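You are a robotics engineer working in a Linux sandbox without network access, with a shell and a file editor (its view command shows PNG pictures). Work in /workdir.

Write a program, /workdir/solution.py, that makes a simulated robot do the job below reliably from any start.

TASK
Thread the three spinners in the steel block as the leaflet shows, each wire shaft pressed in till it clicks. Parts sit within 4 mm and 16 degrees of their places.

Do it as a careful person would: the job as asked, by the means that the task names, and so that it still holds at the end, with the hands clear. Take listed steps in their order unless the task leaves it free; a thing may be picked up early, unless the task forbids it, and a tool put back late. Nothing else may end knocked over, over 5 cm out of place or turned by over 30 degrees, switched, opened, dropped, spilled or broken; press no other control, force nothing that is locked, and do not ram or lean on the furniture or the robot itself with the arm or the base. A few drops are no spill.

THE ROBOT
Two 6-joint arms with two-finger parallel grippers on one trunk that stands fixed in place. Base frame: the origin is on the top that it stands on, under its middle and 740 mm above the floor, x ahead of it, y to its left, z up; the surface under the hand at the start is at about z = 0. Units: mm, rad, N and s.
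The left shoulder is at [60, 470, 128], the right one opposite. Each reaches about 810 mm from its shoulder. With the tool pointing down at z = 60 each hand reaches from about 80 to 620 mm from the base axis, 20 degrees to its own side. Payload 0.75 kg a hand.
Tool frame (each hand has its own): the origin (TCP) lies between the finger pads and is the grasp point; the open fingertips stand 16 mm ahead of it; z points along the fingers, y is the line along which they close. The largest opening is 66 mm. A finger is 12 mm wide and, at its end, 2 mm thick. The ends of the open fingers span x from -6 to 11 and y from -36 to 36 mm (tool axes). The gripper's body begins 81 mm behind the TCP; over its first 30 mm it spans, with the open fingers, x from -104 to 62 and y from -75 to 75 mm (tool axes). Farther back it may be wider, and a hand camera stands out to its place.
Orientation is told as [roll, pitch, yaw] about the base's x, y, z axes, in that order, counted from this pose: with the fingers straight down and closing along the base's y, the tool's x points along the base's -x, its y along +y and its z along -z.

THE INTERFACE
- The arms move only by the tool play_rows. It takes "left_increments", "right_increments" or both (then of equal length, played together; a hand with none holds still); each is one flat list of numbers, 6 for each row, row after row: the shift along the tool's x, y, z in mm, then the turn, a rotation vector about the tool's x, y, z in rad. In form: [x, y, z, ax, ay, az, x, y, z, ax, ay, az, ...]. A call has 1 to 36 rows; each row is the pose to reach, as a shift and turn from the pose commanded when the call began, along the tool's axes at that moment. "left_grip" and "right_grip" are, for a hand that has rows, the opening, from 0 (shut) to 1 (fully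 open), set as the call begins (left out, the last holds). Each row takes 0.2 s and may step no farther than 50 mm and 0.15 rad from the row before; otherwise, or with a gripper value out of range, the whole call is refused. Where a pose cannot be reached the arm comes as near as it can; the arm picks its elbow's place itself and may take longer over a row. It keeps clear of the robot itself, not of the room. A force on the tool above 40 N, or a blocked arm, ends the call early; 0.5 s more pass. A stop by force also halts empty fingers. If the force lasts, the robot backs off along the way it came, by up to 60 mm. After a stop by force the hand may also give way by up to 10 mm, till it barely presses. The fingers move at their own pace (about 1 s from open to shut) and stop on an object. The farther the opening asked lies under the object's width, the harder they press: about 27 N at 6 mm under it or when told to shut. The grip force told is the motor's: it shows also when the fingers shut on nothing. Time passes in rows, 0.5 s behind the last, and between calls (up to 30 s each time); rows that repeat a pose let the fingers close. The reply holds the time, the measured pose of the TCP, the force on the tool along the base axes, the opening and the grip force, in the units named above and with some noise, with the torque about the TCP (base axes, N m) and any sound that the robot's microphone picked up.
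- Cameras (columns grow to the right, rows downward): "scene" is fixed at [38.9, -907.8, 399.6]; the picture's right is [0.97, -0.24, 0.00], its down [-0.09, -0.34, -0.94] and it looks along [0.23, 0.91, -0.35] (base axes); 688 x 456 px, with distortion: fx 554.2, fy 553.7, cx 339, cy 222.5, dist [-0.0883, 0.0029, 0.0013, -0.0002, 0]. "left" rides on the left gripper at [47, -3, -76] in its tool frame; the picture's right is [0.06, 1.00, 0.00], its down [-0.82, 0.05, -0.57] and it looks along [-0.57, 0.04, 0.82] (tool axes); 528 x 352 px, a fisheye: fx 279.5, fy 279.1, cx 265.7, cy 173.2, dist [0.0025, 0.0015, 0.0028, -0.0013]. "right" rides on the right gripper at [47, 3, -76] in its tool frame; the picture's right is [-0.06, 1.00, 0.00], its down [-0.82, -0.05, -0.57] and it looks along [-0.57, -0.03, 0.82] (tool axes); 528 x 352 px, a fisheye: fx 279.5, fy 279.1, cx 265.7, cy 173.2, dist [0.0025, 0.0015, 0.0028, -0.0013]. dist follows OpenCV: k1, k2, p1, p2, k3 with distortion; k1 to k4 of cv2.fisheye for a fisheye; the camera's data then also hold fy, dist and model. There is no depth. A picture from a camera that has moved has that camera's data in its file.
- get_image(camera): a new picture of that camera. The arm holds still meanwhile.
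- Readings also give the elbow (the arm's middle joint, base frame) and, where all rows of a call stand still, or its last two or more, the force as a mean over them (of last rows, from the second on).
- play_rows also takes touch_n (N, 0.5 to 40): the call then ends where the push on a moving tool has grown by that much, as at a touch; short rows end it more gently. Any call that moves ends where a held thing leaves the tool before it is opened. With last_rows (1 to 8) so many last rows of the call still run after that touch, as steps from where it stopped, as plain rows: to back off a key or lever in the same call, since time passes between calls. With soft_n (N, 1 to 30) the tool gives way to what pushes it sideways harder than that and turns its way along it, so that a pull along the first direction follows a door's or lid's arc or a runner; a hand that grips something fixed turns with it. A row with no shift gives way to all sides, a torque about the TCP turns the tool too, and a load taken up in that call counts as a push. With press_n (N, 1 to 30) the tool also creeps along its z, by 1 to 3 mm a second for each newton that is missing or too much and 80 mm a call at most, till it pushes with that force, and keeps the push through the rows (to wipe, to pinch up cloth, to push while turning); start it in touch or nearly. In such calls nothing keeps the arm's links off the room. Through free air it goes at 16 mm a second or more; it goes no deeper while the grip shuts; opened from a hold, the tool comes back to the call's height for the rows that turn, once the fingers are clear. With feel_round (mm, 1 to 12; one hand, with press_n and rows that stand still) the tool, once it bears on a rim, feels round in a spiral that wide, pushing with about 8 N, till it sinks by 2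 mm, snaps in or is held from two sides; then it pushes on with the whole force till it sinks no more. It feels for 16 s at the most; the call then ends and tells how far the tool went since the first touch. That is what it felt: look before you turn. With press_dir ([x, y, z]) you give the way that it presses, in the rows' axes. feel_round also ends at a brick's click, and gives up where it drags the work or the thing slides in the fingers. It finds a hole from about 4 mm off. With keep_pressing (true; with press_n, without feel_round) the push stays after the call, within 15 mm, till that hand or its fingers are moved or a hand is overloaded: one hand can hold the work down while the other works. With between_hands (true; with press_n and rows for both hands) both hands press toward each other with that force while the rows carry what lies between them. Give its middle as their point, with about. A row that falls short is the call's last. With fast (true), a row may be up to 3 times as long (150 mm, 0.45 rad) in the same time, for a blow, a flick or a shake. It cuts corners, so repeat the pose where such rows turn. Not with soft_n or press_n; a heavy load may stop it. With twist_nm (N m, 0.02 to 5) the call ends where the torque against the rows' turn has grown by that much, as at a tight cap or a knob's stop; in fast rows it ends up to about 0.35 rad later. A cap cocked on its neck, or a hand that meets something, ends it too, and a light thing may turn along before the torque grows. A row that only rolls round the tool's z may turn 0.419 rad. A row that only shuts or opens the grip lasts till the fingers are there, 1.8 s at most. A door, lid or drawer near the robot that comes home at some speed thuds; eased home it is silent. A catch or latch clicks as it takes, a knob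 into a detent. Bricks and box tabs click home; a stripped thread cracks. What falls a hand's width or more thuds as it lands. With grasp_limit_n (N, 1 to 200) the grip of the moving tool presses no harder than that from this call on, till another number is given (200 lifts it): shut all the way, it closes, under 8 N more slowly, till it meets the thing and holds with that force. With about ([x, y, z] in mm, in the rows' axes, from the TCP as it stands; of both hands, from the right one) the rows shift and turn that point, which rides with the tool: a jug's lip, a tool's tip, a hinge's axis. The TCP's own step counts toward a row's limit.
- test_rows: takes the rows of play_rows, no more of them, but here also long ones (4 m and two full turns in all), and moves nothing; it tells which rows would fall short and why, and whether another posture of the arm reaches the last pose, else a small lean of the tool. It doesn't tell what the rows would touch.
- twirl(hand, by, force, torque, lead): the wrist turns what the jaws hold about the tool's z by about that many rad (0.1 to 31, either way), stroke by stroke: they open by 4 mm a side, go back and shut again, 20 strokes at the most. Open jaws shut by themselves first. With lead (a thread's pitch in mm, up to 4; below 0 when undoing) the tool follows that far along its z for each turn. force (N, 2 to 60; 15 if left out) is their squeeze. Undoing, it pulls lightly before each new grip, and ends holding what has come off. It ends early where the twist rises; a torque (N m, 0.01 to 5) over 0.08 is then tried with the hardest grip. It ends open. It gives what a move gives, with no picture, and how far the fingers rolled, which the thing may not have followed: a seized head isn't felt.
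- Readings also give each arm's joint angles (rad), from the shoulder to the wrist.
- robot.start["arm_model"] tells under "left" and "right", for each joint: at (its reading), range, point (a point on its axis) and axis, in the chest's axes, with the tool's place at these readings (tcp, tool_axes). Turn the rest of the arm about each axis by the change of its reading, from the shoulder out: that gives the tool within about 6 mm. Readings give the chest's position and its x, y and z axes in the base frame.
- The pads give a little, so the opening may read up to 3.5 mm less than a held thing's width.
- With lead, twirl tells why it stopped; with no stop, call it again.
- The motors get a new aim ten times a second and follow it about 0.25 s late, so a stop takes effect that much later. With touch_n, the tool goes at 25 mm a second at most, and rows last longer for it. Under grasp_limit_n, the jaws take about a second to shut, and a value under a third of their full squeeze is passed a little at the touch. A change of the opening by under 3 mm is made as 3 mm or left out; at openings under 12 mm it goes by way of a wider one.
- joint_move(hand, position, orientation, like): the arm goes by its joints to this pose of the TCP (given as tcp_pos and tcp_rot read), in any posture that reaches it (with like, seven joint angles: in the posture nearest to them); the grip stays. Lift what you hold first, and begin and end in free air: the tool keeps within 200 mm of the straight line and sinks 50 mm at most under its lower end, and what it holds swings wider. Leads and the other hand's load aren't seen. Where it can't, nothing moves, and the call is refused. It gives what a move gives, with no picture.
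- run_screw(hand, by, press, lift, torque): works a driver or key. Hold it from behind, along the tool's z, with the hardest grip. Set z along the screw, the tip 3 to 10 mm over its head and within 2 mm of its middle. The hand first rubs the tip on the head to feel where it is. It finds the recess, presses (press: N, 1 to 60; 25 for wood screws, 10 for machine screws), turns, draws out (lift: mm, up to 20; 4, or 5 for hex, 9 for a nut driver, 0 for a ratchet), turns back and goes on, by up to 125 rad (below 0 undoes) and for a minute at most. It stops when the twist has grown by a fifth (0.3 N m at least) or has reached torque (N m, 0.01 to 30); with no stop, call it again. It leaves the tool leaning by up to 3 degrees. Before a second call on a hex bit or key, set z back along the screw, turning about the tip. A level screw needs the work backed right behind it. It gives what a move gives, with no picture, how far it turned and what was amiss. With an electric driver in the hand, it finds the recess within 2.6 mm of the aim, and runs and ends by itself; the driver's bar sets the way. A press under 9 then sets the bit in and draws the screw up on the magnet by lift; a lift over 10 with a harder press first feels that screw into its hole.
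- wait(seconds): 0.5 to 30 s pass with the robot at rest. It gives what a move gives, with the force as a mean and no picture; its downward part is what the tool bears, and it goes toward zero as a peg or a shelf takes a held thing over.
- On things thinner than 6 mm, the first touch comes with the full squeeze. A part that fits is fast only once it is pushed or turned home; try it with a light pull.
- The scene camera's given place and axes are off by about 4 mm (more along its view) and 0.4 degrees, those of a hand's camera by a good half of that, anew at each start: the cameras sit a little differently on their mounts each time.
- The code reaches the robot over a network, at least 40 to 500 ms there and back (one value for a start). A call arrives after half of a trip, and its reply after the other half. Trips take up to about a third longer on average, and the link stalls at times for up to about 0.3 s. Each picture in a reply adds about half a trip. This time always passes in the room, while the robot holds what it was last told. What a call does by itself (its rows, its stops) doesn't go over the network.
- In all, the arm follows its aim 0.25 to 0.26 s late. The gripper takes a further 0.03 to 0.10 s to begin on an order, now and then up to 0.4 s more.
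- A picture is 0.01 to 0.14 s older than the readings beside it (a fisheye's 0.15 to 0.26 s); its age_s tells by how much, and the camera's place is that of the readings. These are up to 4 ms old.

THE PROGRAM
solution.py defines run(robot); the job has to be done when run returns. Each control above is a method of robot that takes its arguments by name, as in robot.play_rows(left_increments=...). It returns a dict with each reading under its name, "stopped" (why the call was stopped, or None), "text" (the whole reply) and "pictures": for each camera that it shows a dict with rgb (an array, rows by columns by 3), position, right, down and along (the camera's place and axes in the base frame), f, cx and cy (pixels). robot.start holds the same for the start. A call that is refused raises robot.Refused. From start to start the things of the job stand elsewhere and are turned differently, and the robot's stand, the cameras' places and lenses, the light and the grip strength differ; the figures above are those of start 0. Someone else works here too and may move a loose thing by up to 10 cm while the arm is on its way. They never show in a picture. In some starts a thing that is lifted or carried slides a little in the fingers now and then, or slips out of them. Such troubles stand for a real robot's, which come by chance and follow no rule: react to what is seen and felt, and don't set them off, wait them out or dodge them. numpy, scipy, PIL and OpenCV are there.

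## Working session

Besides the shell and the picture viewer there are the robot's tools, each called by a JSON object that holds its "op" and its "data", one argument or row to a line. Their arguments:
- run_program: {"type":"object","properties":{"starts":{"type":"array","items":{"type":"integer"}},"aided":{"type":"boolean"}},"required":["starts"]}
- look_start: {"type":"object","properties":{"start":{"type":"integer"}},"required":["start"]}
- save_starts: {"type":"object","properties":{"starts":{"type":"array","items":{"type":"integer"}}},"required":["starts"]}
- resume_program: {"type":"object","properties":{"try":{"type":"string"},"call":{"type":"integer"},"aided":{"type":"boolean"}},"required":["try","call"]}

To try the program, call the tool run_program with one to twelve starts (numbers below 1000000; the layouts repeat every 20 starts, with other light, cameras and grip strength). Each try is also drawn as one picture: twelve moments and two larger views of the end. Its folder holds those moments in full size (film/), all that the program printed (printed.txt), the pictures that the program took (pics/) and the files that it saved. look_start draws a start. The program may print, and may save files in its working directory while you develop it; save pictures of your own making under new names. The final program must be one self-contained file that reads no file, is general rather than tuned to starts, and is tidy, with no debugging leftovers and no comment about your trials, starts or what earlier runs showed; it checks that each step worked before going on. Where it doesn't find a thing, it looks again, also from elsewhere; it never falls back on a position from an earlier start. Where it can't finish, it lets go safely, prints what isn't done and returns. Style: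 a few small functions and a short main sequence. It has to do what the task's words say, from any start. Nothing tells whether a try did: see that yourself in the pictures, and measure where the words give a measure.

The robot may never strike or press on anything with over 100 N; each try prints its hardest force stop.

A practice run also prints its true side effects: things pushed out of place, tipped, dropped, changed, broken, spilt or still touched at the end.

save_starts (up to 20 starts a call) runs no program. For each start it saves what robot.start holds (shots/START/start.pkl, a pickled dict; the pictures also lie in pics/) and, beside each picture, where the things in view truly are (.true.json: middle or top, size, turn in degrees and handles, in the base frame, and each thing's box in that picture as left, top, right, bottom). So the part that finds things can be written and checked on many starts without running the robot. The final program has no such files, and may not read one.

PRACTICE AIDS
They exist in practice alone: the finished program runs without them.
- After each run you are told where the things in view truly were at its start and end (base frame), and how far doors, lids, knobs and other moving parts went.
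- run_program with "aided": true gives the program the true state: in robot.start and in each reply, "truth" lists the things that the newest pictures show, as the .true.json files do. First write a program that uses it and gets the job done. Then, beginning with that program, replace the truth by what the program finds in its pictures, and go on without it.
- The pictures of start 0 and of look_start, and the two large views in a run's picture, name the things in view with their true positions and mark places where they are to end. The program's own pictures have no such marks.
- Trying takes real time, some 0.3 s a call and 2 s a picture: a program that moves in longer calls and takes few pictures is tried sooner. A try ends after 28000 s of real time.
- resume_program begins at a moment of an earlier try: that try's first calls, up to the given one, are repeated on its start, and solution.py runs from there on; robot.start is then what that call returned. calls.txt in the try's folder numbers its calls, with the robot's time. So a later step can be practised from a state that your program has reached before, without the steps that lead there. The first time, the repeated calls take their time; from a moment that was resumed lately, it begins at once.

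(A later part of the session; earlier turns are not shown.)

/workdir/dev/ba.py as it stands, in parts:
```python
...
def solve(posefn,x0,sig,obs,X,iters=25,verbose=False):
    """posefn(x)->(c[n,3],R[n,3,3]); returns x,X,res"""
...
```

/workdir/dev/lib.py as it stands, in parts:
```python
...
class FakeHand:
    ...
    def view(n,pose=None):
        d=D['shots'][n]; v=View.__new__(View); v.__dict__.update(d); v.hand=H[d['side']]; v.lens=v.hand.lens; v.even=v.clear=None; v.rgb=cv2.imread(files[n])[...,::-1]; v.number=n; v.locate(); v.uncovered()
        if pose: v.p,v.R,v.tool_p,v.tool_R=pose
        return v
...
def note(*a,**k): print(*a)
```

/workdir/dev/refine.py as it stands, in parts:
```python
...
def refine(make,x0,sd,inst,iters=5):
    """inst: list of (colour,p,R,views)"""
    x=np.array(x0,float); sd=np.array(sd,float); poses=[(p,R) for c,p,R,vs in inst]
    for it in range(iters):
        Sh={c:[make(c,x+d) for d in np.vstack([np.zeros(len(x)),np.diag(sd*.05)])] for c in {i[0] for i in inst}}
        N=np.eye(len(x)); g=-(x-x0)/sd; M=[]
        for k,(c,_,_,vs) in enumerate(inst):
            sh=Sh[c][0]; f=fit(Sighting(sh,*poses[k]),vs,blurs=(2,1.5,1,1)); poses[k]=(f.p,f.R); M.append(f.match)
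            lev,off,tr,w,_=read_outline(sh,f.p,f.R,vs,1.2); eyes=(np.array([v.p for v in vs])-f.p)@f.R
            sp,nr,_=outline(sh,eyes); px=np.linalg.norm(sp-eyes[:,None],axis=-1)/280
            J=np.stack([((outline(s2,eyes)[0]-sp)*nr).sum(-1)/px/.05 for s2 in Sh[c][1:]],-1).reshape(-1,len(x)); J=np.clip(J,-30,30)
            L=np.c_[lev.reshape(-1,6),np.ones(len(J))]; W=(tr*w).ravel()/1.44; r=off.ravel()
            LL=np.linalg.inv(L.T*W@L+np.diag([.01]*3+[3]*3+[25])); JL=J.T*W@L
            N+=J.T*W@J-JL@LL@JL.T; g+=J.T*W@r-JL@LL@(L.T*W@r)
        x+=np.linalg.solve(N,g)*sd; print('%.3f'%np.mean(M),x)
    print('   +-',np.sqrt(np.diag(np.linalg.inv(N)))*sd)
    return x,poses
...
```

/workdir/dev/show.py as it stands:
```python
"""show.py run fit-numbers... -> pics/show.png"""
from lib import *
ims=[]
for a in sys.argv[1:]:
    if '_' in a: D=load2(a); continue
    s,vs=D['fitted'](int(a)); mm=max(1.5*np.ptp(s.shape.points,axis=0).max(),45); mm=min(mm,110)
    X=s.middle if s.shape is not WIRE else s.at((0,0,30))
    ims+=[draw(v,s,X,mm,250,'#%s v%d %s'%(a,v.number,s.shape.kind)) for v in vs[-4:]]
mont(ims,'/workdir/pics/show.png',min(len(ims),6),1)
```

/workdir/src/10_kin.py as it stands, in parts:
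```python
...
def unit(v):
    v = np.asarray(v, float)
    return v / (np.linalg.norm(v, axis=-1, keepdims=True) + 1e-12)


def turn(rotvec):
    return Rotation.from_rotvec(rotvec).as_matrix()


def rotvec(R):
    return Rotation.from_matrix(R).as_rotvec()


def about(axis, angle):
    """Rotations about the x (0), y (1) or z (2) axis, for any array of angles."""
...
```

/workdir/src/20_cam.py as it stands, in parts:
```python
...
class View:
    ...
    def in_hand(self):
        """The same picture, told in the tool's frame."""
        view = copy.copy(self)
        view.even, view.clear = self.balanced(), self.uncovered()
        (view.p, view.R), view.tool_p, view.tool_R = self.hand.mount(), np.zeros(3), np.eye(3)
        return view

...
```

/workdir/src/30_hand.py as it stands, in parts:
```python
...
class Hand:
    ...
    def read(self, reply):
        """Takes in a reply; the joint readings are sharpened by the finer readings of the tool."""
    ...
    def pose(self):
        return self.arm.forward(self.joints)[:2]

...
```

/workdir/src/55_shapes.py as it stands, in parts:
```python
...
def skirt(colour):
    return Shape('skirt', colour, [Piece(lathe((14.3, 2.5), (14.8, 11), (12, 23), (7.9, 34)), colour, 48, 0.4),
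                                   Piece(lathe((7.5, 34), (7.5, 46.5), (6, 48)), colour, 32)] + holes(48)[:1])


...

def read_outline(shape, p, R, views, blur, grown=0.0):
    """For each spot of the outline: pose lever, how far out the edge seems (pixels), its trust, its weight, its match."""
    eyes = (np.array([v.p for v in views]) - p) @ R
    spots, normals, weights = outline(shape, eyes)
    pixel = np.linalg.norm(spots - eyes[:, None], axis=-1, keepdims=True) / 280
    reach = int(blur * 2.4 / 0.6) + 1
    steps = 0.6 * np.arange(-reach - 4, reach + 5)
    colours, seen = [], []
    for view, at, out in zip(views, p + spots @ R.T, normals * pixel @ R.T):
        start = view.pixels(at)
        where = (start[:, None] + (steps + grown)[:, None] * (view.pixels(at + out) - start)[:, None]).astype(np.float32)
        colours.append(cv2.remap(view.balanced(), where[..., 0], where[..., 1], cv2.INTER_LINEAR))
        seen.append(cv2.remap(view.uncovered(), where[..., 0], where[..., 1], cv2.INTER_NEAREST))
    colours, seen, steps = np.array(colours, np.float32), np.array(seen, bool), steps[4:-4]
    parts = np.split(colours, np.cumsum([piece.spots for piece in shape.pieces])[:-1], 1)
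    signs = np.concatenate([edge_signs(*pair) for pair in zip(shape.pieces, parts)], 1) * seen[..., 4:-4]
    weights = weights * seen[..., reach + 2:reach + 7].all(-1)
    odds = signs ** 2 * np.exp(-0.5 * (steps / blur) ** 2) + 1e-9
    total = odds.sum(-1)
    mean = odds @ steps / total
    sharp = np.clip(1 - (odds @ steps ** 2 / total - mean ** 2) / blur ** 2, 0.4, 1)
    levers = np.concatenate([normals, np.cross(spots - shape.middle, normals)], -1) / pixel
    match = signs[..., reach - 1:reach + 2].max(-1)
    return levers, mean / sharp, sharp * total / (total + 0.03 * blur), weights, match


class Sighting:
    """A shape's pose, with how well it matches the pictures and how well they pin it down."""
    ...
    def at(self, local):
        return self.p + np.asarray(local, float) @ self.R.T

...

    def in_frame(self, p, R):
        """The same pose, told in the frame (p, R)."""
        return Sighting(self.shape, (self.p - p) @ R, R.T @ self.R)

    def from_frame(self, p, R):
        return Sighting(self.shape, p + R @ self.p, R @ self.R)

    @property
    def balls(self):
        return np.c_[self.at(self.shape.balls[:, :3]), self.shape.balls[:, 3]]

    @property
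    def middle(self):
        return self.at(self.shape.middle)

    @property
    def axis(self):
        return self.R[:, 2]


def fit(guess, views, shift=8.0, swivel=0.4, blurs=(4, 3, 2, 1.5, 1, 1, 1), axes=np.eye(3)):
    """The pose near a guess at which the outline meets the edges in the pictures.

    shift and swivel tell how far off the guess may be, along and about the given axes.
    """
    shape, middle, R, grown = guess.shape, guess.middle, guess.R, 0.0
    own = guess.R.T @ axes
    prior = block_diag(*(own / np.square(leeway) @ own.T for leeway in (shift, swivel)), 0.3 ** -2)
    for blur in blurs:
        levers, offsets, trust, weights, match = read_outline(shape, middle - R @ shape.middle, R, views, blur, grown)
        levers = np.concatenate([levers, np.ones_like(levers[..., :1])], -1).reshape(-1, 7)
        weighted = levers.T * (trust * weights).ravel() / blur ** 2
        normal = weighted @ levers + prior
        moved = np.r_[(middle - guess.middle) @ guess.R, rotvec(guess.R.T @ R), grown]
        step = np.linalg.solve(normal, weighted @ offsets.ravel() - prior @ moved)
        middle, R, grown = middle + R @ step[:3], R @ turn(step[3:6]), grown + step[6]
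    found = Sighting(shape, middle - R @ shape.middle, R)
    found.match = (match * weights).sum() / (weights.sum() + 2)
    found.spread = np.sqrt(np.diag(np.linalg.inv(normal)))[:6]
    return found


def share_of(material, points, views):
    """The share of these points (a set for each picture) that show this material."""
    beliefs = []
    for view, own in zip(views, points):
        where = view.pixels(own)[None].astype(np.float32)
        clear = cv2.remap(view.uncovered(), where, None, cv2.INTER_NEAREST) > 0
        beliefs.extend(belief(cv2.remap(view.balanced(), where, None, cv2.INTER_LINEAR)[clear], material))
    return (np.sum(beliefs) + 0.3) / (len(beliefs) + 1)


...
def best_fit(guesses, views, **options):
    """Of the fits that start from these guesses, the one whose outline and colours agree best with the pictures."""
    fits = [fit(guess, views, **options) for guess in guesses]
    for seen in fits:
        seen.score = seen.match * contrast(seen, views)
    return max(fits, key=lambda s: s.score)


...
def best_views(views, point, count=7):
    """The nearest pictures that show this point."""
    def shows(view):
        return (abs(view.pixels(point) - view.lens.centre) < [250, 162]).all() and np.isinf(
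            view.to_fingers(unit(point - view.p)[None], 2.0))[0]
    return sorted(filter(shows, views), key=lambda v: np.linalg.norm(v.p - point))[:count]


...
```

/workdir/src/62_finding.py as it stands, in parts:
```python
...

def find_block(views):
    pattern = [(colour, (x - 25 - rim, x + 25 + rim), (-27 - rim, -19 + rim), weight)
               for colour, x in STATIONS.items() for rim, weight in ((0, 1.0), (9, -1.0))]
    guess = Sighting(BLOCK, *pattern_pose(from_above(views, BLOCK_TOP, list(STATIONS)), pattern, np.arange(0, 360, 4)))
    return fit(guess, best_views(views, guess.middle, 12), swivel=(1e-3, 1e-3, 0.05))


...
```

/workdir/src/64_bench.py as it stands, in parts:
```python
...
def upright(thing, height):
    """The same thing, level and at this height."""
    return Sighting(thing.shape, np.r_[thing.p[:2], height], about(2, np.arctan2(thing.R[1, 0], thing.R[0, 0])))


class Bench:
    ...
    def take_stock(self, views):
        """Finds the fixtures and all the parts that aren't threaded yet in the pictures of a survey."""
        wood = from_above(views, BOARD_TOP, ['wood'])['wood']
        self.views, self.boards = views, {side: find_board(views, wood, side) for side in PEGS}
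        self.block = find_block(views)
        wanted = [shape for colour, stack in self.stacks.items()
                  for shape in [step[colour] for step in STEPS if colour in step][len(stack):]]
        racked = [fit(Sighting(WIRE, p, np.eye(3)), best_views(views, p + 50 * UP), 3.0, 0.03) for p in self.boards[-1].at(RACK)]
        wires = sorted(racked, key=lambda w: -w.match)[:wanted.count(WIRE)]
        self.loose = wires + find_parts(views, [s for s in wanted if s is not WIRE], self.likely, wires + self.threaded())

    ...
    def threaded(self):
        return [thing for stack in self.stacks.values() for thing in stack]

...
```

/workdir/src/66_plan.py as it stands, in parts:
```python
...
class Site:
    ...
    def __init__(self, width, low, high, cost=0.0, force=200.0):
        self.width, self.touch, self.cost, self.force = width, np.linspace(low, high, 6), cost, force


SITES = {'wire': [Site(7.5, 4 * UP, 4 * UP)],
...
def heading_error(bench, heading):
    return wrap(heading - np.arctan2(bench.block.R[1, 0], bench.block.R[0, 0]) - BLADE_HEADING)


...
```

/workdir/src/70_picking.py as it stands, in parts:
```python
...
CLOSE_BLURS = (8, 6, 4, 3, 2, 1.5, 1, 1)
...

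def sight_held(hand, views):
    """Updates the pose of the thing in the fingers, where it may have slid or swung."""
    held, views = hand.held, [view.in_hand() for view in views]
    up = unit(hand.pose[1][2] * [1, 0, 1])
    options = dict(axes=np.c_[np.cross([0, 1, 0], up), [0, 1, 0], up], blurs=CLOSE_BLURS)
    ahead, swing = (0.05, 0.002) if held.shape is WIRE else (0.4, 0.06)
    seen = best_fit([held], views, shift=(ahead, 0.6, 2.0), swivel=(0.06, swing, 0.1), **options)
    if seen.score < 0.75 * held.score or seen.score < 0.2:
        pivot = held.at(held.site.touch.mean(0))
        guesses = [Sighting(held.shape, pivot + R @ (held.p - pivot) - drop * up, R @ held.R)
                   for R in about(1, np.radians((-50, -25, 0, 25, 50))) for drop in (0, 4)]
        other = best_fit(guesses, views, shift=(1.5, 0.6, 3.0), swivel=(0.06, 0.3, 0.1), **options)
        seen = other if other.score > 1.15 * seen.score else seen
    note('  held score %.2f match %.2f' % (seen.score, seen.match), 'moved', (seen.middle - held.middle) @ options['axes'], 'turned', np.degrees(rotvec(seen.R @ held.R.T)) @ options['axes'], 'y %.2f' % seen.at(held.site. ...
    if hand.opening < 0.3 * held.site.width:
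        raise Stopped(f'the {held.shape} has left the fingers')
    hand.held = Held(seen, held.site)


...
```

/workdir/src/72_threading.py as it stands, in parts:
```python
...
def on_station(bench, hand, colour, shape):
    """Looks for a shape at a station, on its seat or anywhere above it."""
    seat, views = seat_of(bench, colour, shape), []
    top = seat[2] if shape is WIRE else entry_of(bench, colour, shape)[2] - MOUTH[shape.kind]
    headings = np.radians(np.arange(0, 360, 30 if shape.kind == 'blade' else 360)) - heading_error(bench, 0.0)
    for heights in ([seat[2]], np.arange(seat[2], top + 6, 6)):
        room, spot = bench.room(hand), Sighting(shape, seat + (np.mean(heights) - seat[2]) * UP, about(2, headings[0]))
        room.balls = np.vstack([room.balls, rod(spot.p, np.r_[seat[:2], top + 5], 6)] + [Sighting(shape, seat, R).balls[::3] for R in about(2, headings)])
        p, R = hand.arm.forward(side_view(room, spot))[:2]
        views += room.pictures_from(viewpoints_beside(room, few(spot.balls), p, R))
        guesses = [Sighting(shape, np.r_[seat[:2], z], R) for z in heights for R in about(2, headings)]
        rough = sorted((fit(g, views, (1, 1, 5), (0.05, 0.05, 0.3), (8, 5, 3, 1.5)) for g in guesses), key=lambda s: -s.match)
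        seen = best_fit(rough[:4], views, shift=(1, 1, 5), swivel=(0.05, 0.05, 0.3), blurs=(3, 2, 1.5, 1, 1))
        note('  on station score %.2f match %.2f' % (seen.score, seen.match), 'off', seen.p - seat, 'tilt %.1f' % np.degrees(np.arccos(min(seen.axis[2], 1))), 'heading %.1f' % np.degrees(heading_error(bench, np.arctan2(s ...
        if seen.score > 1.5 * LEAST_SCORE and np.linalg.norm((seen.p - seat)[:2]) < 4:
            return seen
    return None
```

{"op": "resume_program", "data": {
  "try": "029_start9",
  "call": 141
}}

```text
start 9: the program ran to its end; ended at 585 s after 175 calls; force stops 0; side effects: ws skirt10 is still touched; picture: runs/030_start9/film.png
truly, at the start (base frame, mm): steel threading block middle [331.0, -10.0, 11.0], turned 166.0 degrees; spinner skirt middle [266.0, 299.0, 36.0], turned -100.0 degrees; brass bullet weight middle [303.0, 200.0, 25.0], turned 59.0 degrees; spinner bead middle [232.0, -376.0, 26.0], turned -96.0 degrees; spinner bead middle [241.0, -284.0, 26.0], turned -96.0 degrees; spinner blade middle [340.0, -329.0, 17.0], turned 2.0 degrees; spinner bead middle [290.0, -312.0, 26.0], turned -96.0 degrees; spinner skirt middle [350.0, 166.0, 41.0], turned -83.0 degrees; brass bullet weight middle [342.0, 354.0, 7.0], turned 177.0 degrees; spinner bead middle [286.0, -358.0, 26.0], turned -96.0 degrees; spinner blade middle [430.0, -370.0, 9.0], turned 58.0 degrees; spinner bead middle [246.0, -238.0, 26.0], turned -96.0 degrees; spinner skirt middle [378.0, 410.0, 12.0], turned -26.0 degrees; brass bullet weight middle [354.0, 287.0, 25.0], turned 12.0 degrees; spinner bead middle [295.0, -267.0, 26.0], turned -96.0 degrees; spinner blade middle [281.0, -387.0, 17.0], turned 143.0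 degrees
truly, at the end (base frame, mm): steel threading block middle [331.0, -10.0, 11.0], turned 166.0 degrees; spinner skirt middle [421.0, -33.0, 204.0], turned 66.0 degrees; brass bullet weight middle [303.0, 200.0, 25.0], turned 59.0 degrees; spinner bead middle [232.0, -376.0, 26.0], turned -96.0 degrees; spinner bead middle [241.0, -284.0, 26.0], turned -96.0 degrees; spinner blade middle [340.0, -329.0, 17.0], turned 2.0 degrees; spinner bead middle [290.0, -312.0, 26.0], turned -96.0 degrees; spinner skirt middle [350.0, 166.0, 41.0], turned -83.0 degrees; brass bullet weight middle [342.0, 354.0, 7.0], turned 177.0 degrees; spinner bead middle [286.0, -358.0, 26.0], turned -96.0 degrees; spinner blade middle [430.0, -370.0, 9.0], turned 58.0 degrees; spinner bead middle [246.0, -238.0, 26.0], turned -96.0 degrees; spinner skirt middle [378.0, 410.0, 12.0], turned -26.0 degrees; brass bullet weight middle [354.0, 288.0, 25.0], turned 12.0 degrees; spinner bead middle [295.0, -267.0, 26.0], turned -96.0 degrees; spinner blade middle [281.0, -387.0, 17.0], turned 143.0 degrees
```

```bash
cd /workdir; ls runs | tail -1; cat runs/030_start9/log.txt | cut -c1-200 | grep -v "descent cost\|replanned\|in hand y\|push" | tail -n +16 | head -190
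```

```text
030_start9
  349   hover [ 0.3 -0.0  2.5]
  351    depth 1.5 [ 0.0  0.3 -1.4]
  352    depth 4.5 [0.3 0.5 0.8]
  355    depth 8 [ 0.6 -0.2  1.2]
  355   held score 0.31 match 0.57 moved [ 0.0  0.1 -0.1] turned [ 0.1 -0.0  0.4] y 0.91 lean 45 op 6.5 #8
  355    apart [0.0 0.6 0.0]
  358   seated [0.1 0.2 1.6] 6.5
  362    >> heard: snap
  371   on station score 0.31 match 0.52 off [ 1.6  1.1 -0.7] tilt 1.6 heading 4.5 #9
  377 ===== purple purple skirt cpu 5
  377  plan left purple skirt at [262.1 301.7  12.5] tilt 0 cost 0.4 w15 op28 lean 50 slant 50 pad [2.5 8.0]
  386   sharpen purple skirt score 0.47 match 0.58 moved [-0.3  1.1 -0.5] turned 3.0 tilt 2.8 low 13.8 #10
  397   shut 13.9 off [-0.6  0.0  0.5] [ 0.0 -0.1  0.1]
  399   held score 0.37 match 0.50 moved [-0.0  0.2 -0.5] turned [-0.7  4.5  0.5] y 0.52 lean 55 op 13.9 #12
  411   held score 0.53 match 0.67 moved [-0.4  0.5  1.1] turned [-0.5 -0.4 -3.6] y 1.21 lean 54 op 13.9 #13
  411   target match 0.72 moved [-1.6 -0.7  0.0] spread [0.1 0.3 0.0] #14
  422   hover [ 0.1 -0.1  3.3]
  425    depth 1.5 [ 0.2 -0.2  0.5]
  427    depth 4.5 [-0.2 -0.4  0.9]
  429    depth 8 [-0.1 -1.1  2.5]
  433   held score 0.45 match 0.57 moved [-0.1 -0.1  0.1] turned [ 0.2  1.8 -1.0] y 1.03 lean 56 op 13.9 #15
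  438   held score 0.47 match 0.62 moved [-0.6  0.1 -0.6] turned [ 0.2  1.6 -1.2] y 1.09 lean 58 op 13.9 #16
  438   target match 0.70 moved [-0.2  0.9 -0.0] spread [0.1 0.3 0.0] #17
  450   hover [ 0.1 -0.2  3.9]
  452    depth 1.5 [0.6 1.0 0.5]
  454    depth 4.5 [ 0.2 -0.5  1.7]
  456    depth 8 [-0.2 -0.9  4.5]
  460   held score 0.44 match 0.60 moved [-0.3 -0.1  0.1] turned [-0.1  1.7  0.3] y 1.02 lean 59 op 13.9 #18
  465   held score 0.46 match 0.66 moved [-0.2  0.0 -0.1] turned [0.0 2.3 1.3] y 1.06 lean 62 op 13.9 #19
  465   target match 0.74 moved [-0.0  0.0 -0.0] spread [0.1 0.3 0.0] #20
  473   hover [-0.6 -0.3 -0.6]
  475    depth 1.5 [ 0.7 -0.5  1.0]
  477    depth 4.5 [ 0.8 -0.4  1.7]
  479    depth 8 [ 0.5 -1.0  4.3]
  483   held score 0.41 match 0.62 moved [-0.3 -0.1 -0.1] turned [-0.1 -0.4 -1.9] y 1.05 lean 61 op 13.6 #21
  500   hover [0.5 0.1 3.5]
  502    depth 1.5 [-0.1  0.1  0.8]
  504    depth 4.5 [-0.1 -1.7  2.3]
  508   held score 0.45 match 0.65 moved [-0.2 -0.0 -0.1] turned [-0.1  0.4 -0.1] y 1.08 lean 62 op 13.6 #22
  513   held score 0.43 match 0.64 moved [-0.2 -0.0 -0.1] turned [-0.1  1.2 -0.9] y 1.09 lean 63 op 13.6 #23
  513   target match 0.68 moved [ 0.2 -0.3  0.0] spread [0.1 0.4 0.0] #24
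  522   hover [-0.2 -0.1  0.2]
  523    depth 1.5 [-0.8 -0.1 -0.1]
  525    depth 4.5 [-1.0 -0.1  0.4]
  527    depth 8 [ 0.0 -0.4  2.9]
  531   held score 0.34 match 0.54 moved [ 0.0 -0.1 -0.6] turned [0.7 2.1 0.8] y 0.67 lean 65 op 13.6 #25
  539   hover [0.4 0.2 3.2]
  541    depth 1.5 [-0.1 -0.4  1.6]
  543    depth 4.5 [-0.4 -0.8  3.0]
  547   held score 0.38 match 0.58 moved [ 0.0 -0.1 -0.3] turned [-0.2  2.4 -2.0] y 0.66 lean 67 op 13.6 #26
  552   held score 0.38 match 0.59 moved [-0.1  0.2  0.2] turned [-0.8  0.3  1.4] y 1.23 lean 68 op 13.6 #27
  552   target match 0.71 moved [-0.3 -0.7 -0.0] spread [0.1 0.3 0.0] #28
  560   hover [-0.2  0.0  2.2]
  562    depth 1.5 [0.2 0.4 0.6]
  564    depth 4.5 [ 0.1 -0.2  2.4]
  566    depth 8 [-0.2 -0.6  5.3]
  570   held score 0.38 match 0.61 moved [-0.1 -0.0 -0.3] turned [0.2 0.8 1.6] y 1.12 lean 68 op 13.6 #29
  577   hover [0.4 0.3 2.3]
  579    depth 1.5 [-0.2  0.4  0.1]
  581    depth 4.5 [-0.3 -0.0  2.8]
  585   held score 0.38 match 0.59 moved [-0.0 -0.1 -0.3] turned [1.4 1.5 1.6] y 0.44 lean 70 op 13.6 #30
  585 Traceback (most recent call last):
  File "solution.py", line 1791, in run
    add_part(bench, colour, step[colour])
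    ~~~~~~~~^^^^^^^^^^^^^^^^^^^^^^^^^^^^^
  File "solution.py", line 1727, in add_part
    put_on(bench, hand, colour)
    ~~~~~~^^^^^^^^^^^^^^^^^^^^^
  File "solution.py", line 1676, in put_on
    raise Stopped(f'the {shape} does not go in')
<run_path>.Stopped: the purple skirt does not go in
```

```bash
cd /workdir/dev && python3 show.py 030_start9 10 12 13 14 17 15 30 && sed -n 1,8p ../runs/023_start9/printed.txt | cut -c1-150
```

```text
shut [ 0.26 -0.24  0.53] F [0.3, -1.1, 2.5] 14.3 []
skirt miss 0 [2.04 0.93 2.36] F [10.2, -14.2, 6.2] 13.9 []
 z1 [ 1.98  1.03 -0.37] F [10.0, -11.8, 5.5] 13.9 []
 z-3 [ 1.23  1.16 -1.82] F [10.0, -13.7, 6.5] 14.3 []
 z-7 [2.12 3.03 1.25] F [-7.2, 18.9, -4.1] 13.9 []
 deep [ 1.23 -0.1   1.42] F [2.4, 0.4, 8.4] 13.9 []
 wiggle 5 2.0820603241649573
 wiggle -5 -4.483689017014987
```

View /workdir/pics/show.png

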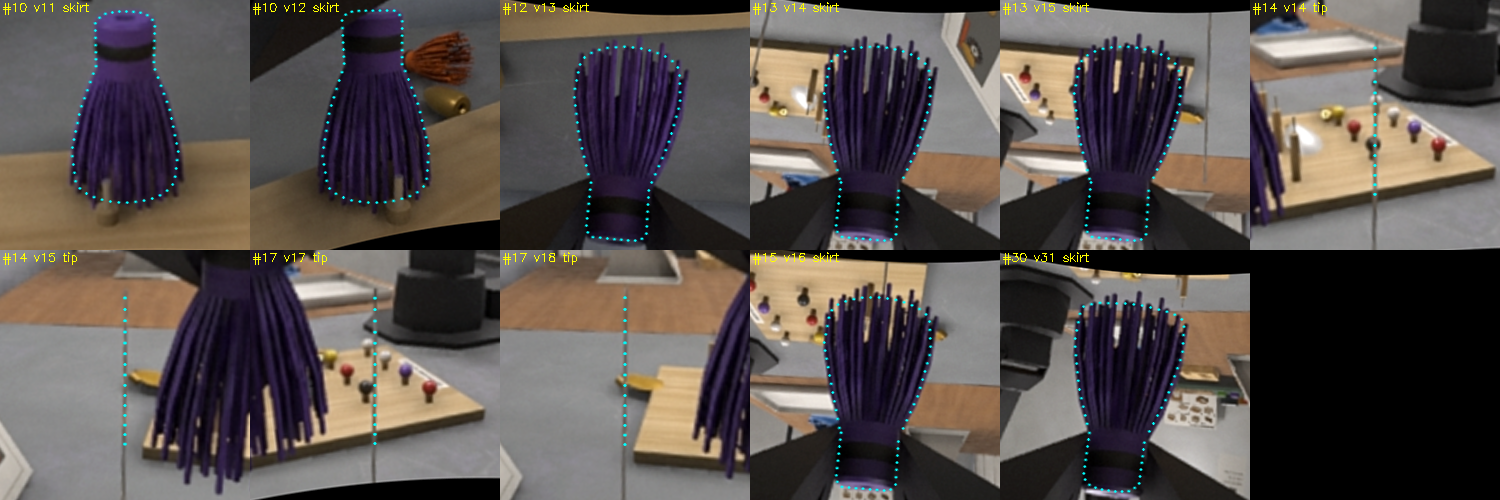

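```bash
cd /workdir && grep -h -A22 "=====.*blade" /tmp/dry9/log.txt /tmp/dry4/log.txt | grep "=====\|plan \|descent cost\|shift" | awk '/descent/{if(d)next;d=1} /=====/{d=0} {print}' | grep -v ===== | cut -c7-140 | paste - - | cut -c1-190 | head -24; python3 - <<'E'
def sub(f,a,b):
    s=open(f).read(); assert a in s,(f,a); open(f,'w').write(s.replace(a,b,1))
f='/workdir/src/55_shapes.py'
sub(f,"colour, 48, 0.4),","colour, 48, 0.2),")
sub(f,"def read_outline(shape, p, R, views, blur, grown=0.0):","def read_outline(shape, p, R, views, blur, grown, pivot):")
sub(f,"np.cross(spots - shape.middle, normals)","np.cross(spots - pivot, normals)")
s=open(f).read(); a=s.index('def fit(guess'); b=s.index('def share_of')
s=s[:a]+'''def fit(guess, views, shift=8.0, swivel=0.4, blurs=(4, 3, 2, 1.5, 1, 1, 1), axes=np.eye(3), pivot=None):
    """The pose near a guess at which the outline meets the edges in the pictures.

    shift and swivel tell how far off the guess may be, along and about the given axes through the pivot.
    """
    shape, pivot = guess.shape, guess.shape.middle if pivot is None else pivot
    place, R, grown, own = guess.at(pivot), guess.R, 0.0, guess.R.T @ axes
    prior = block_diag(*(own / np.square(leeway) @ own.T for leeway in (shift, swivel)), 0.3 ** -2)
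    for blur in blurs:
        levers, offsets, trust, weights, match = read_outline(shape, place - R @ pivot, R, views, blur, grown, pivot)
        levers = np.concatenate([levers, np.ones_like(levers[..., :1])], -1).reshape(-1, 7)
        weighted = levers.T * (trust * weights).ravel() / blur ** 2
        normal = weighted @ levers + prior
        moved = np.r_[(place - guess.at(pivot)) @ guess.R, rotvec(guess.R.T @ R), grown]
        step = np.linalg.solve(normal, weighted @ offsets.ravel() - prior @ moved)
        place, R, grown = place + R @ step[:3], R @ turn(step[3:6]), grown + step[6]
    found = Sighting(shape, place - R @ pivot, R)
    found.match = (match * weights).sum() / (weights.sum() + 2)
    found.spread = np.sqrt(np.diag(np.linalg.inv(normal)))[:6]
    return found


'''+s[b:]
s=s.replace('''    @property
    def axis(self):
        return self.R[:, 2]
''','''    @property
    def axis(self):
        return self.R[:, 2]

    @property
    def heading(self):
        return np.arctan2(self.R[1, 0], self.R[0, 0])
''')
open(f,'w').write(s)
sub('/workdir/dev/refine.py',"read_outline(sh,f.p,f.R,vs,1.2)","read_outline(sh,f.p,f.R,vs,1.2,0,sh.middle)")
sub('/workdir/src/64_bench.py',"np.arctan2(thing.R[1, 0], thing.R[0, 0])","thing.heading")
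sub('/workdir/src/66_plan.py',"np.arctan2(bench.block.R[1, 0], bench.block.R[0, 0])","bench.block.heading")
sub('/workdir/src/72_threading.py',"np.arctan2(seen.R[1, 0], seen.R[0, 0])","seen.heading")
sub('/workdir/src/66_plan.py',"""np.linspace(low, high, 6), cost, force
""","""np.linspace(low, high, 6), cost, force
        self.middle = self.touch.mean(0)
""")
for f in ('66_plan','70_picking'):
    s=open('/workdir/src/%s.py'%f).read(); open('/workdir/src/%s.py'%f,'w').write(s.replace('site.touch.mean(0)','site.middle'))
f='/workdir/src/70_picking.py'
s=open(f).read(); a=s.index('def sight_held'); b=s.index("    note('  held score")
s=s[:a]+'''def sight_held(hand, views):
    """Updates the pose of the thing in the fingers. One camera hardly sees it swing, so that takes clear evidence."""
    held, views = hand.held, [view.in_hand() for view in views]
    up, pads = unit(hand.pose[1][2] * [1, 0, 1]), held.at(held.site.middle)
    options = dict(axes=np.c_[np.cross([0, 1, 0], up), [0, 1, 0], up], blurs=CLOSE_BLURS, pivot=held.site.middle)
    seen = best_fit([held], views, shift=(0.05, 0.6, 2.0), swivel=(0.04, 0.003, 0.1), **options)
    guesses = [Sighting(held.shape, pads + R @ (held.p - pads) - drop * up, R @ held.R)
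               for R in about(1, np.radians((-50, -25, 0, 25, 50))) for drop in (0, 4)]
    other = best_fit(guesses, views, shift=(1.0, 0.6, 3.0), swivel=(0.04, 0.3, 0.1), **options)
    note('   loose score %.2f match %.2f' % (other.score, other.match), 'moved', (other.at(held.site.middle) - pads) @ options['axes'], 'turned', np.degrees(rotvec(other.R @ held.R.T)) @ options['axes'])  #D
    if other.score > 1.3 * seen.score + 0.02:
        seen = other
'''+s[b:]
s=s.replace("'moved', (seen.middle - held.middle) @ options","'moved', (seen.at(held.site.middle) - pads) @ options")
open(f,'w').write(s)
# block: keep the old place as a candidate, and carry the stacks along
sub('/workdir/src/62_finding.py','def find_block(views):','def find_block(views, before=None):')
sub('/workdir/src/62_finding.py','''np.arange(0, 360, 4)))
    return fit(guess, best_views(views, guess.middle, 12), swivel=(1e-3, 1e-3, 0.05))''','''np.arange(0, 360, 4)))
    fits = [fit(g, best_views(views, g.middle, 12), swivel=(1e-3, 1e-3, 0.05)) for g in (guess, before) if g]
    return max(fits, key=lambda s: s.match)''')
sub('/workdir/src/64_bench.py','''        self.block = find_block(views)
''','''        before, self.block = self.block, find_block(views, self.block)
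        for thing in self.threaded():
            moved = thing.in_frame(before.p, before.R).from_frame(np.r_[self.block.p[:2], before.p[2]], self.block.R)
            thing.p, thing.R = moved.p, moved.R
''')
E
```

```text
 plan right gold blade at [ 442.5 -373.3    3.9] tilt 59 cost 3.4 w9 op22 lean 40 slant 19 pad [  5.0  14.5]	  descent cost 1.1 heading 42 above 1
 plan right gold blade at [ 291.4 -373.4   12.5] tilt 43 cost 5.9 w33 op46 lean 40 slant 4 pad [-0.0 12.5]	  descent cost 1.0 heading 24 above 1
 plan right silver blade at [ 341.8 -339.9   13.7] tilt 45 cost 5.6 w9 op22 lean 50 slant 8 pad [  7.5  14.5]	  descent cost 1.1 heading 48 above 1
 plan right red bead at [ 246.3 -236.6   19.7] tilt 1 cost 0.1 w13 op26 lean 20 slant 19 pad [ 0.0  8.0]	 plan right gold blade at [ 398.7 -247.7   13.8] tilt 45 cost 6.2 w9 op22 lean 40 sla
  descent cost 1.3 heading -66 above 1	 plan right gold blade at [ 386.2 -434.6    2.2] tilt 43 cost 6.5 w9 op22 lean 60 slant 19 pad [ 10.0  14.5]
  descent cost 1.2 heading -54 above 1	 plan right purple bead at [ 241.3 -322.5   19.7] tilt 0 cost 0.4 w13 op26 lean 20 slant 20 pad [-0.0 10.5]
 plan right silver blade at [ 452.7 -299.9   16.8] tilt 122 cost 2.9 w9 op22 lean 90 slant 33 pad [-0.0 10.5]	  descent cost 1.6 heading 54 above 3
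 plan right red bead at [ 298.0 -328.6   20.5] tilt 0 cost 0.1 w13 op26 lean 20 slant 20 pad [  2.5  10.5]	 plan right gold blade at [ 389.6 -193.9    3.1] tilt 61 cost 3.6 w9 op22 lean 50 s
  descent cost 0.1 heading 0 above 1	 plan right gold blade at [ 462.7 -351.2    2.4] tilt 58 cost 5.8 w9 op22 lean 60 slant 19 pad [ 10.0  14.5]
  descent cost 1.1 heading -48 above 1	 plan right purple bead at [ 223.5 -309.3   19.8] tilt 0 cost 0.5 w13 op26 lean 20 slant 20 pad [  2.5  10.5]
 plan right silver blade at [ 367.0 -402.5    3.7] tilt 59 cost 2.4 w9 op22 lean 50 slant 9 pad [  7.5  12.5]	  descent cost 0.1 heading 0 above 1
 plan right red bead at [ 206.5 -266.8   19.0] tilt 0 cost 0.2 w13 op26 lean 30 slant 30 pad [  2.5  10.5]	 plan right gold blade at [ 275.7 -207.2   13.5] tilt 44 cost 4.3 w9 op22 lean -10 
  descent cost 0.3 heading 0 above 1	 plan right gold blade at [ 385.7 -199.6    3.2] tilt 61 cost 5.1 w9 op22 lean 60 slant 7 pad [ 10.0  14.5]
  descent cost 1.1 heading 30 above 1	 plan right silver blade at [ 349.5 -284.5   12.9] tilt 30 cost 3.3 w9 op17 lean 20 slant 10 pad [  5.0  10.5]
  descent cost 0.1 heading 0 above 1	 plan right red bead at [ 178.2 -234.2   19.5] tilt 0 cost 0.1 w13 op26 lean 20 slant 20 pad [ 2.5  8.0]
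 plan right gold blade at [ 475.7 -180.7    2.5] tilt 61 cost 8.5 w9 op22 lean -60 slant 10 pad [-5.5 14.5]	 shift right gold blade at [ 475.7 -180.7    2.5] tilt 61 cost 4.6 w9 op22 lean -6
 plan right gold blade at [ 139.4 -106.4    4.9] tilt 50 cost 2.7 w9 op22 lean 40 slant 10 pad [  5.0  12.5]	  descent cost 1.6 heading -132 above 1
 plan right gold blade at [ 408.8 -329.3    2.3] tilt 61 cost 16.2 w33 op46 lean -90 slant 29 pad [-3.0 14.5]	 shift right gold blade at [ 408.8 -329.3    2.3] tilt 61 cost 8.4 w33 op46 lean
y_down(bench, shift.hand, rate)	 plan right silver blade at [ 486.7 -217.4   15.4] tilt 121 cost 12.5 w33 op46 lean 110 slant 12 pad [-3.0 14.5]
 shift right silver blade at [ 486.7 -217.4   15.4] tilt 121 cost 1.0 w9 op22 lean -140 slant 19 pad [  0.0  10.5]	 plan right silver blade at [ 145.8 -107.5   15.1] tilt 120 cost 3.2 w9 op2
  descent cost 1.2 heading -18 above 3	 plan right gold blade at [ 390.2 -279.9   12.6] tilt 46 cost 2.6 w9 op22 lean 10 slant 56 pad [  2.5  14.5]
  descent cost 0.1 heading 0 above 1	 plan right gold blade at [ 445.4 -151.2   14.5] tilt 121 cost 2.9 w9 op22 lean 100 slant 21 pad [  2.5  10.5]
  descent cost 1.5 heading -60 above 5	 plan right purple bead at [ 212.8 -230.5   19.5] tilt 0 cost 0.6 w13 op26 lean 30 slant 30 pad [  2.5  10.5]
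 plan right silver blade at [ 351.3 -210.8   26.6] tilt 122 cost 3.0 w9 op22 lean 90 slant 32 pad [  2.5  12.5]	  descent cost 1.5 heading -78 above 3
```

```bash
cd /workdir && wc -l src/*.py && cat build.sh && cat dev/m8.py dev/devhook.py
```

```text
  121 src/10_kin.py
  105 src/20_cam.py
  138 src/30_hand.py
  107 src/40_calib.py
  182 src/50_room.py
  319 src/55_shapes.py
   17 src/58_recipe.py
   26 src/60_survey.py
  108 src/62_finding.py
   74 src/64_bench.py
  220 src/66_plan.py
  171 src/70_picking.py
  126 src/72_threading.py
   26 src/80_job.py
 1740 total
#!/bin/bash
# ./build.sh [devmain.py]  -> solution.py ; lines that end in #D are for development only
cd /workdir
if [ -n "$1" ]; then cat src/[0-8]*.py dev/devhook.py "$1" > solution.py; else cat src/[0-9]*.py | grep -v '#D$' > solution.py; fi
python3 -m py_compile solution.py && wc -l solution.py
def run(robot):
    bench = Bench((Hand(robot, 'left'), Hand(robot, 'right')))
    try:
        if not resumed(robot, bench): get_ready(bench)
        for k, step in enumerate(STEPS):
            for colour in sorted(step, key=lambda c: -np.linalg.norm(bench.hole(c) - bench.hands[0].arm.shoulder)):
                if len(bench.stacks[colour]) <= k:
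                    checkpoint(bench); note('=====', colour, step[colour], 'cpu %.0f' % time.process_time())
                    add_part(bench, colour, step[colour])
    except Exception:
        note(traceback.format_exc())
    finally:
        dump(bench)
import pickle, time, traceback, os
np.set_printoptions(precision=1, suppress=True, linewidth=250, floatmode='fixed')
SHOTS, LOG, FITS, POINTS, NOW = [], [], [], [], [0.0, 0]
LOGFILE = open('log.txt', 'w')
def note(*words, fits=()):
    print('%5.0f' % NOW[0], *words, *['#%d' % (len(FITS) + k) for k in range(len(fits))], file=LOGFILE, flush=True)
    for seen, views in fits:
        FITS.append(dict(shape=seen.shape.kind + ' ' + seen.shape.colour, points=seen.shape.points, p=seen.p.copy(), R=seen.R.copy(), score=seen.score, views=[(v.number, v.p.copy(), v.R.copy(), v.tool_p.copy(), v.tool_R.copy()) for v in views], word=str(words[0])))
def grasp_text(g):
    held = g.thing.in_frame(g.p, g.R)
    return '%s %s at %s tilt %.0f cost %.1f w%.0f op%.0f lean %.0f slant %.0f pad %s' % (g.hand.name, g.thing.shape, g.thing.p, np.degrees(np.arccos(min(g.thing.axis[2], 1))), g.cost, g.site.width, g.opening, np.degrees(np.arctan2(-held.axis[0], -held.axis[2])), np.degrees(np.arccos(-g.R[2, 2])), held.at(g.site.touch.mean(0))[::2])
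Grasp.__str__ = grasp_text
_look = Hand.look
def _look2(self):
    v = _look(self); v.number = len(SHOTS); NOW[1] += 1
    SHOTS.append(dict(side=self.side, read=v.read, opening=v.opening, t=NOW[0]))
    return v
Hand.look = _look2
_read = Hand.read
def _logged(self, reply):
    _read(self, reply)
    if reply['t'] != NOW[0]: NOW[:] = reply['t'], NOW[1] + 1
    for line in reply.get('text', '').splitlines():
        if line.startswith(('heard', 'stopped')): note('   >>', line)
    LOG.append(dict(side=self.side, t=reply['t'], q=self.q.copy(), aim=getattr(self, 'going', self.q).copy(), F=np.r_[reply[self.name + '_force'], reply[self.name + '_moment']], lag=self.lag.copy(), op=self.opening, gf=reply[self.name + '_gripper_force']))
Hand.read = _logged
_init = Hand.__init__
def _init2(self, robot, name):
    robot.start.setdefault('pictures', {})
    if name not in robot.start['pictures']: robot.start['pictures'][name] = dict(f=279.5, fy=279.1, cx=265.7, cy=173.2, dist=[0.0025, 0.0015, 0.0028, -0.0013])
    _init(self, robot, name)
Hand.__init__ = _init2
SHAPES = {str(x): x for st in STEPS for x in st.values()}
SHAPES.update({str(BOARD): BOARD, str(BLOCK): BLOCK})
def state_of(b):
    f = lambda x: (str(x.shape), x.p.copy(), x.R.copy())
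    return dict(t=NOW[0], hands={h.side: dict(errors=h.errors, mounts=list(h.mounts), grey=h.grey, lag=h.lag.copy(), aim=h.aim.copy(), lens=h.lens.__dict__, arm=dict(h.arm.__dict__)) for h in b.hands},
                stacks={c: [f(x) for x in s] for c, s in b.stacks.items()}, loose=[f(x) for x in b.loose], boards={s: f(x) for s, x in b.boards.items()}, block=b.block and f(b.block), leaflet=b.leaflet and b.leaflet.__dict__)
def checkpoint(b): POINTS.append(state_of(b))
def dump(b): pickle.dump(dict(shots=SHOTS, log=LOG, fits=FITS, points=POINTS, last=state_of(b)), open('D.pkl', 'wb'))
def restore(b, S):
    g = lambda x: Sighting(SHAPES.get(x[0], BLOCK), x[1], x[2])
    for h in b.hands:
        d = dict(S['hands'][h.side]); h.lens.__dict__.update(d.pop('lens')); h.arm.__dict__.update(d.pop('arm')); h.__dict__.update(d); h.going = h.aim
    b.stacks = {c: [g(x) for x in s] for c, s in S['stacks'].items()}; b.loose = [g(x) for x in S['loose']]; b.boards = {s: g(x) for s, x in S['boards'].items()}; b.block = g(S['block'])
    b.leaflet = Slab(S['leaflet']['middle'], S['leaflet']['axes'], S['leaflet']['half'])
def resumed(robot, b):
    if robot.start['t'] < 5: return False
    S = min(pickle.load(open('/workdir/runs/%s/D.pkl' % open('/workdir/dev/resume.txt').read().strip(), 'rb'))['points'], key=lambda S: abs(S['t'] - robot.start['t']))
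    note('resumed', S['t'], robot.start['t']); restore(b, S); return True
```

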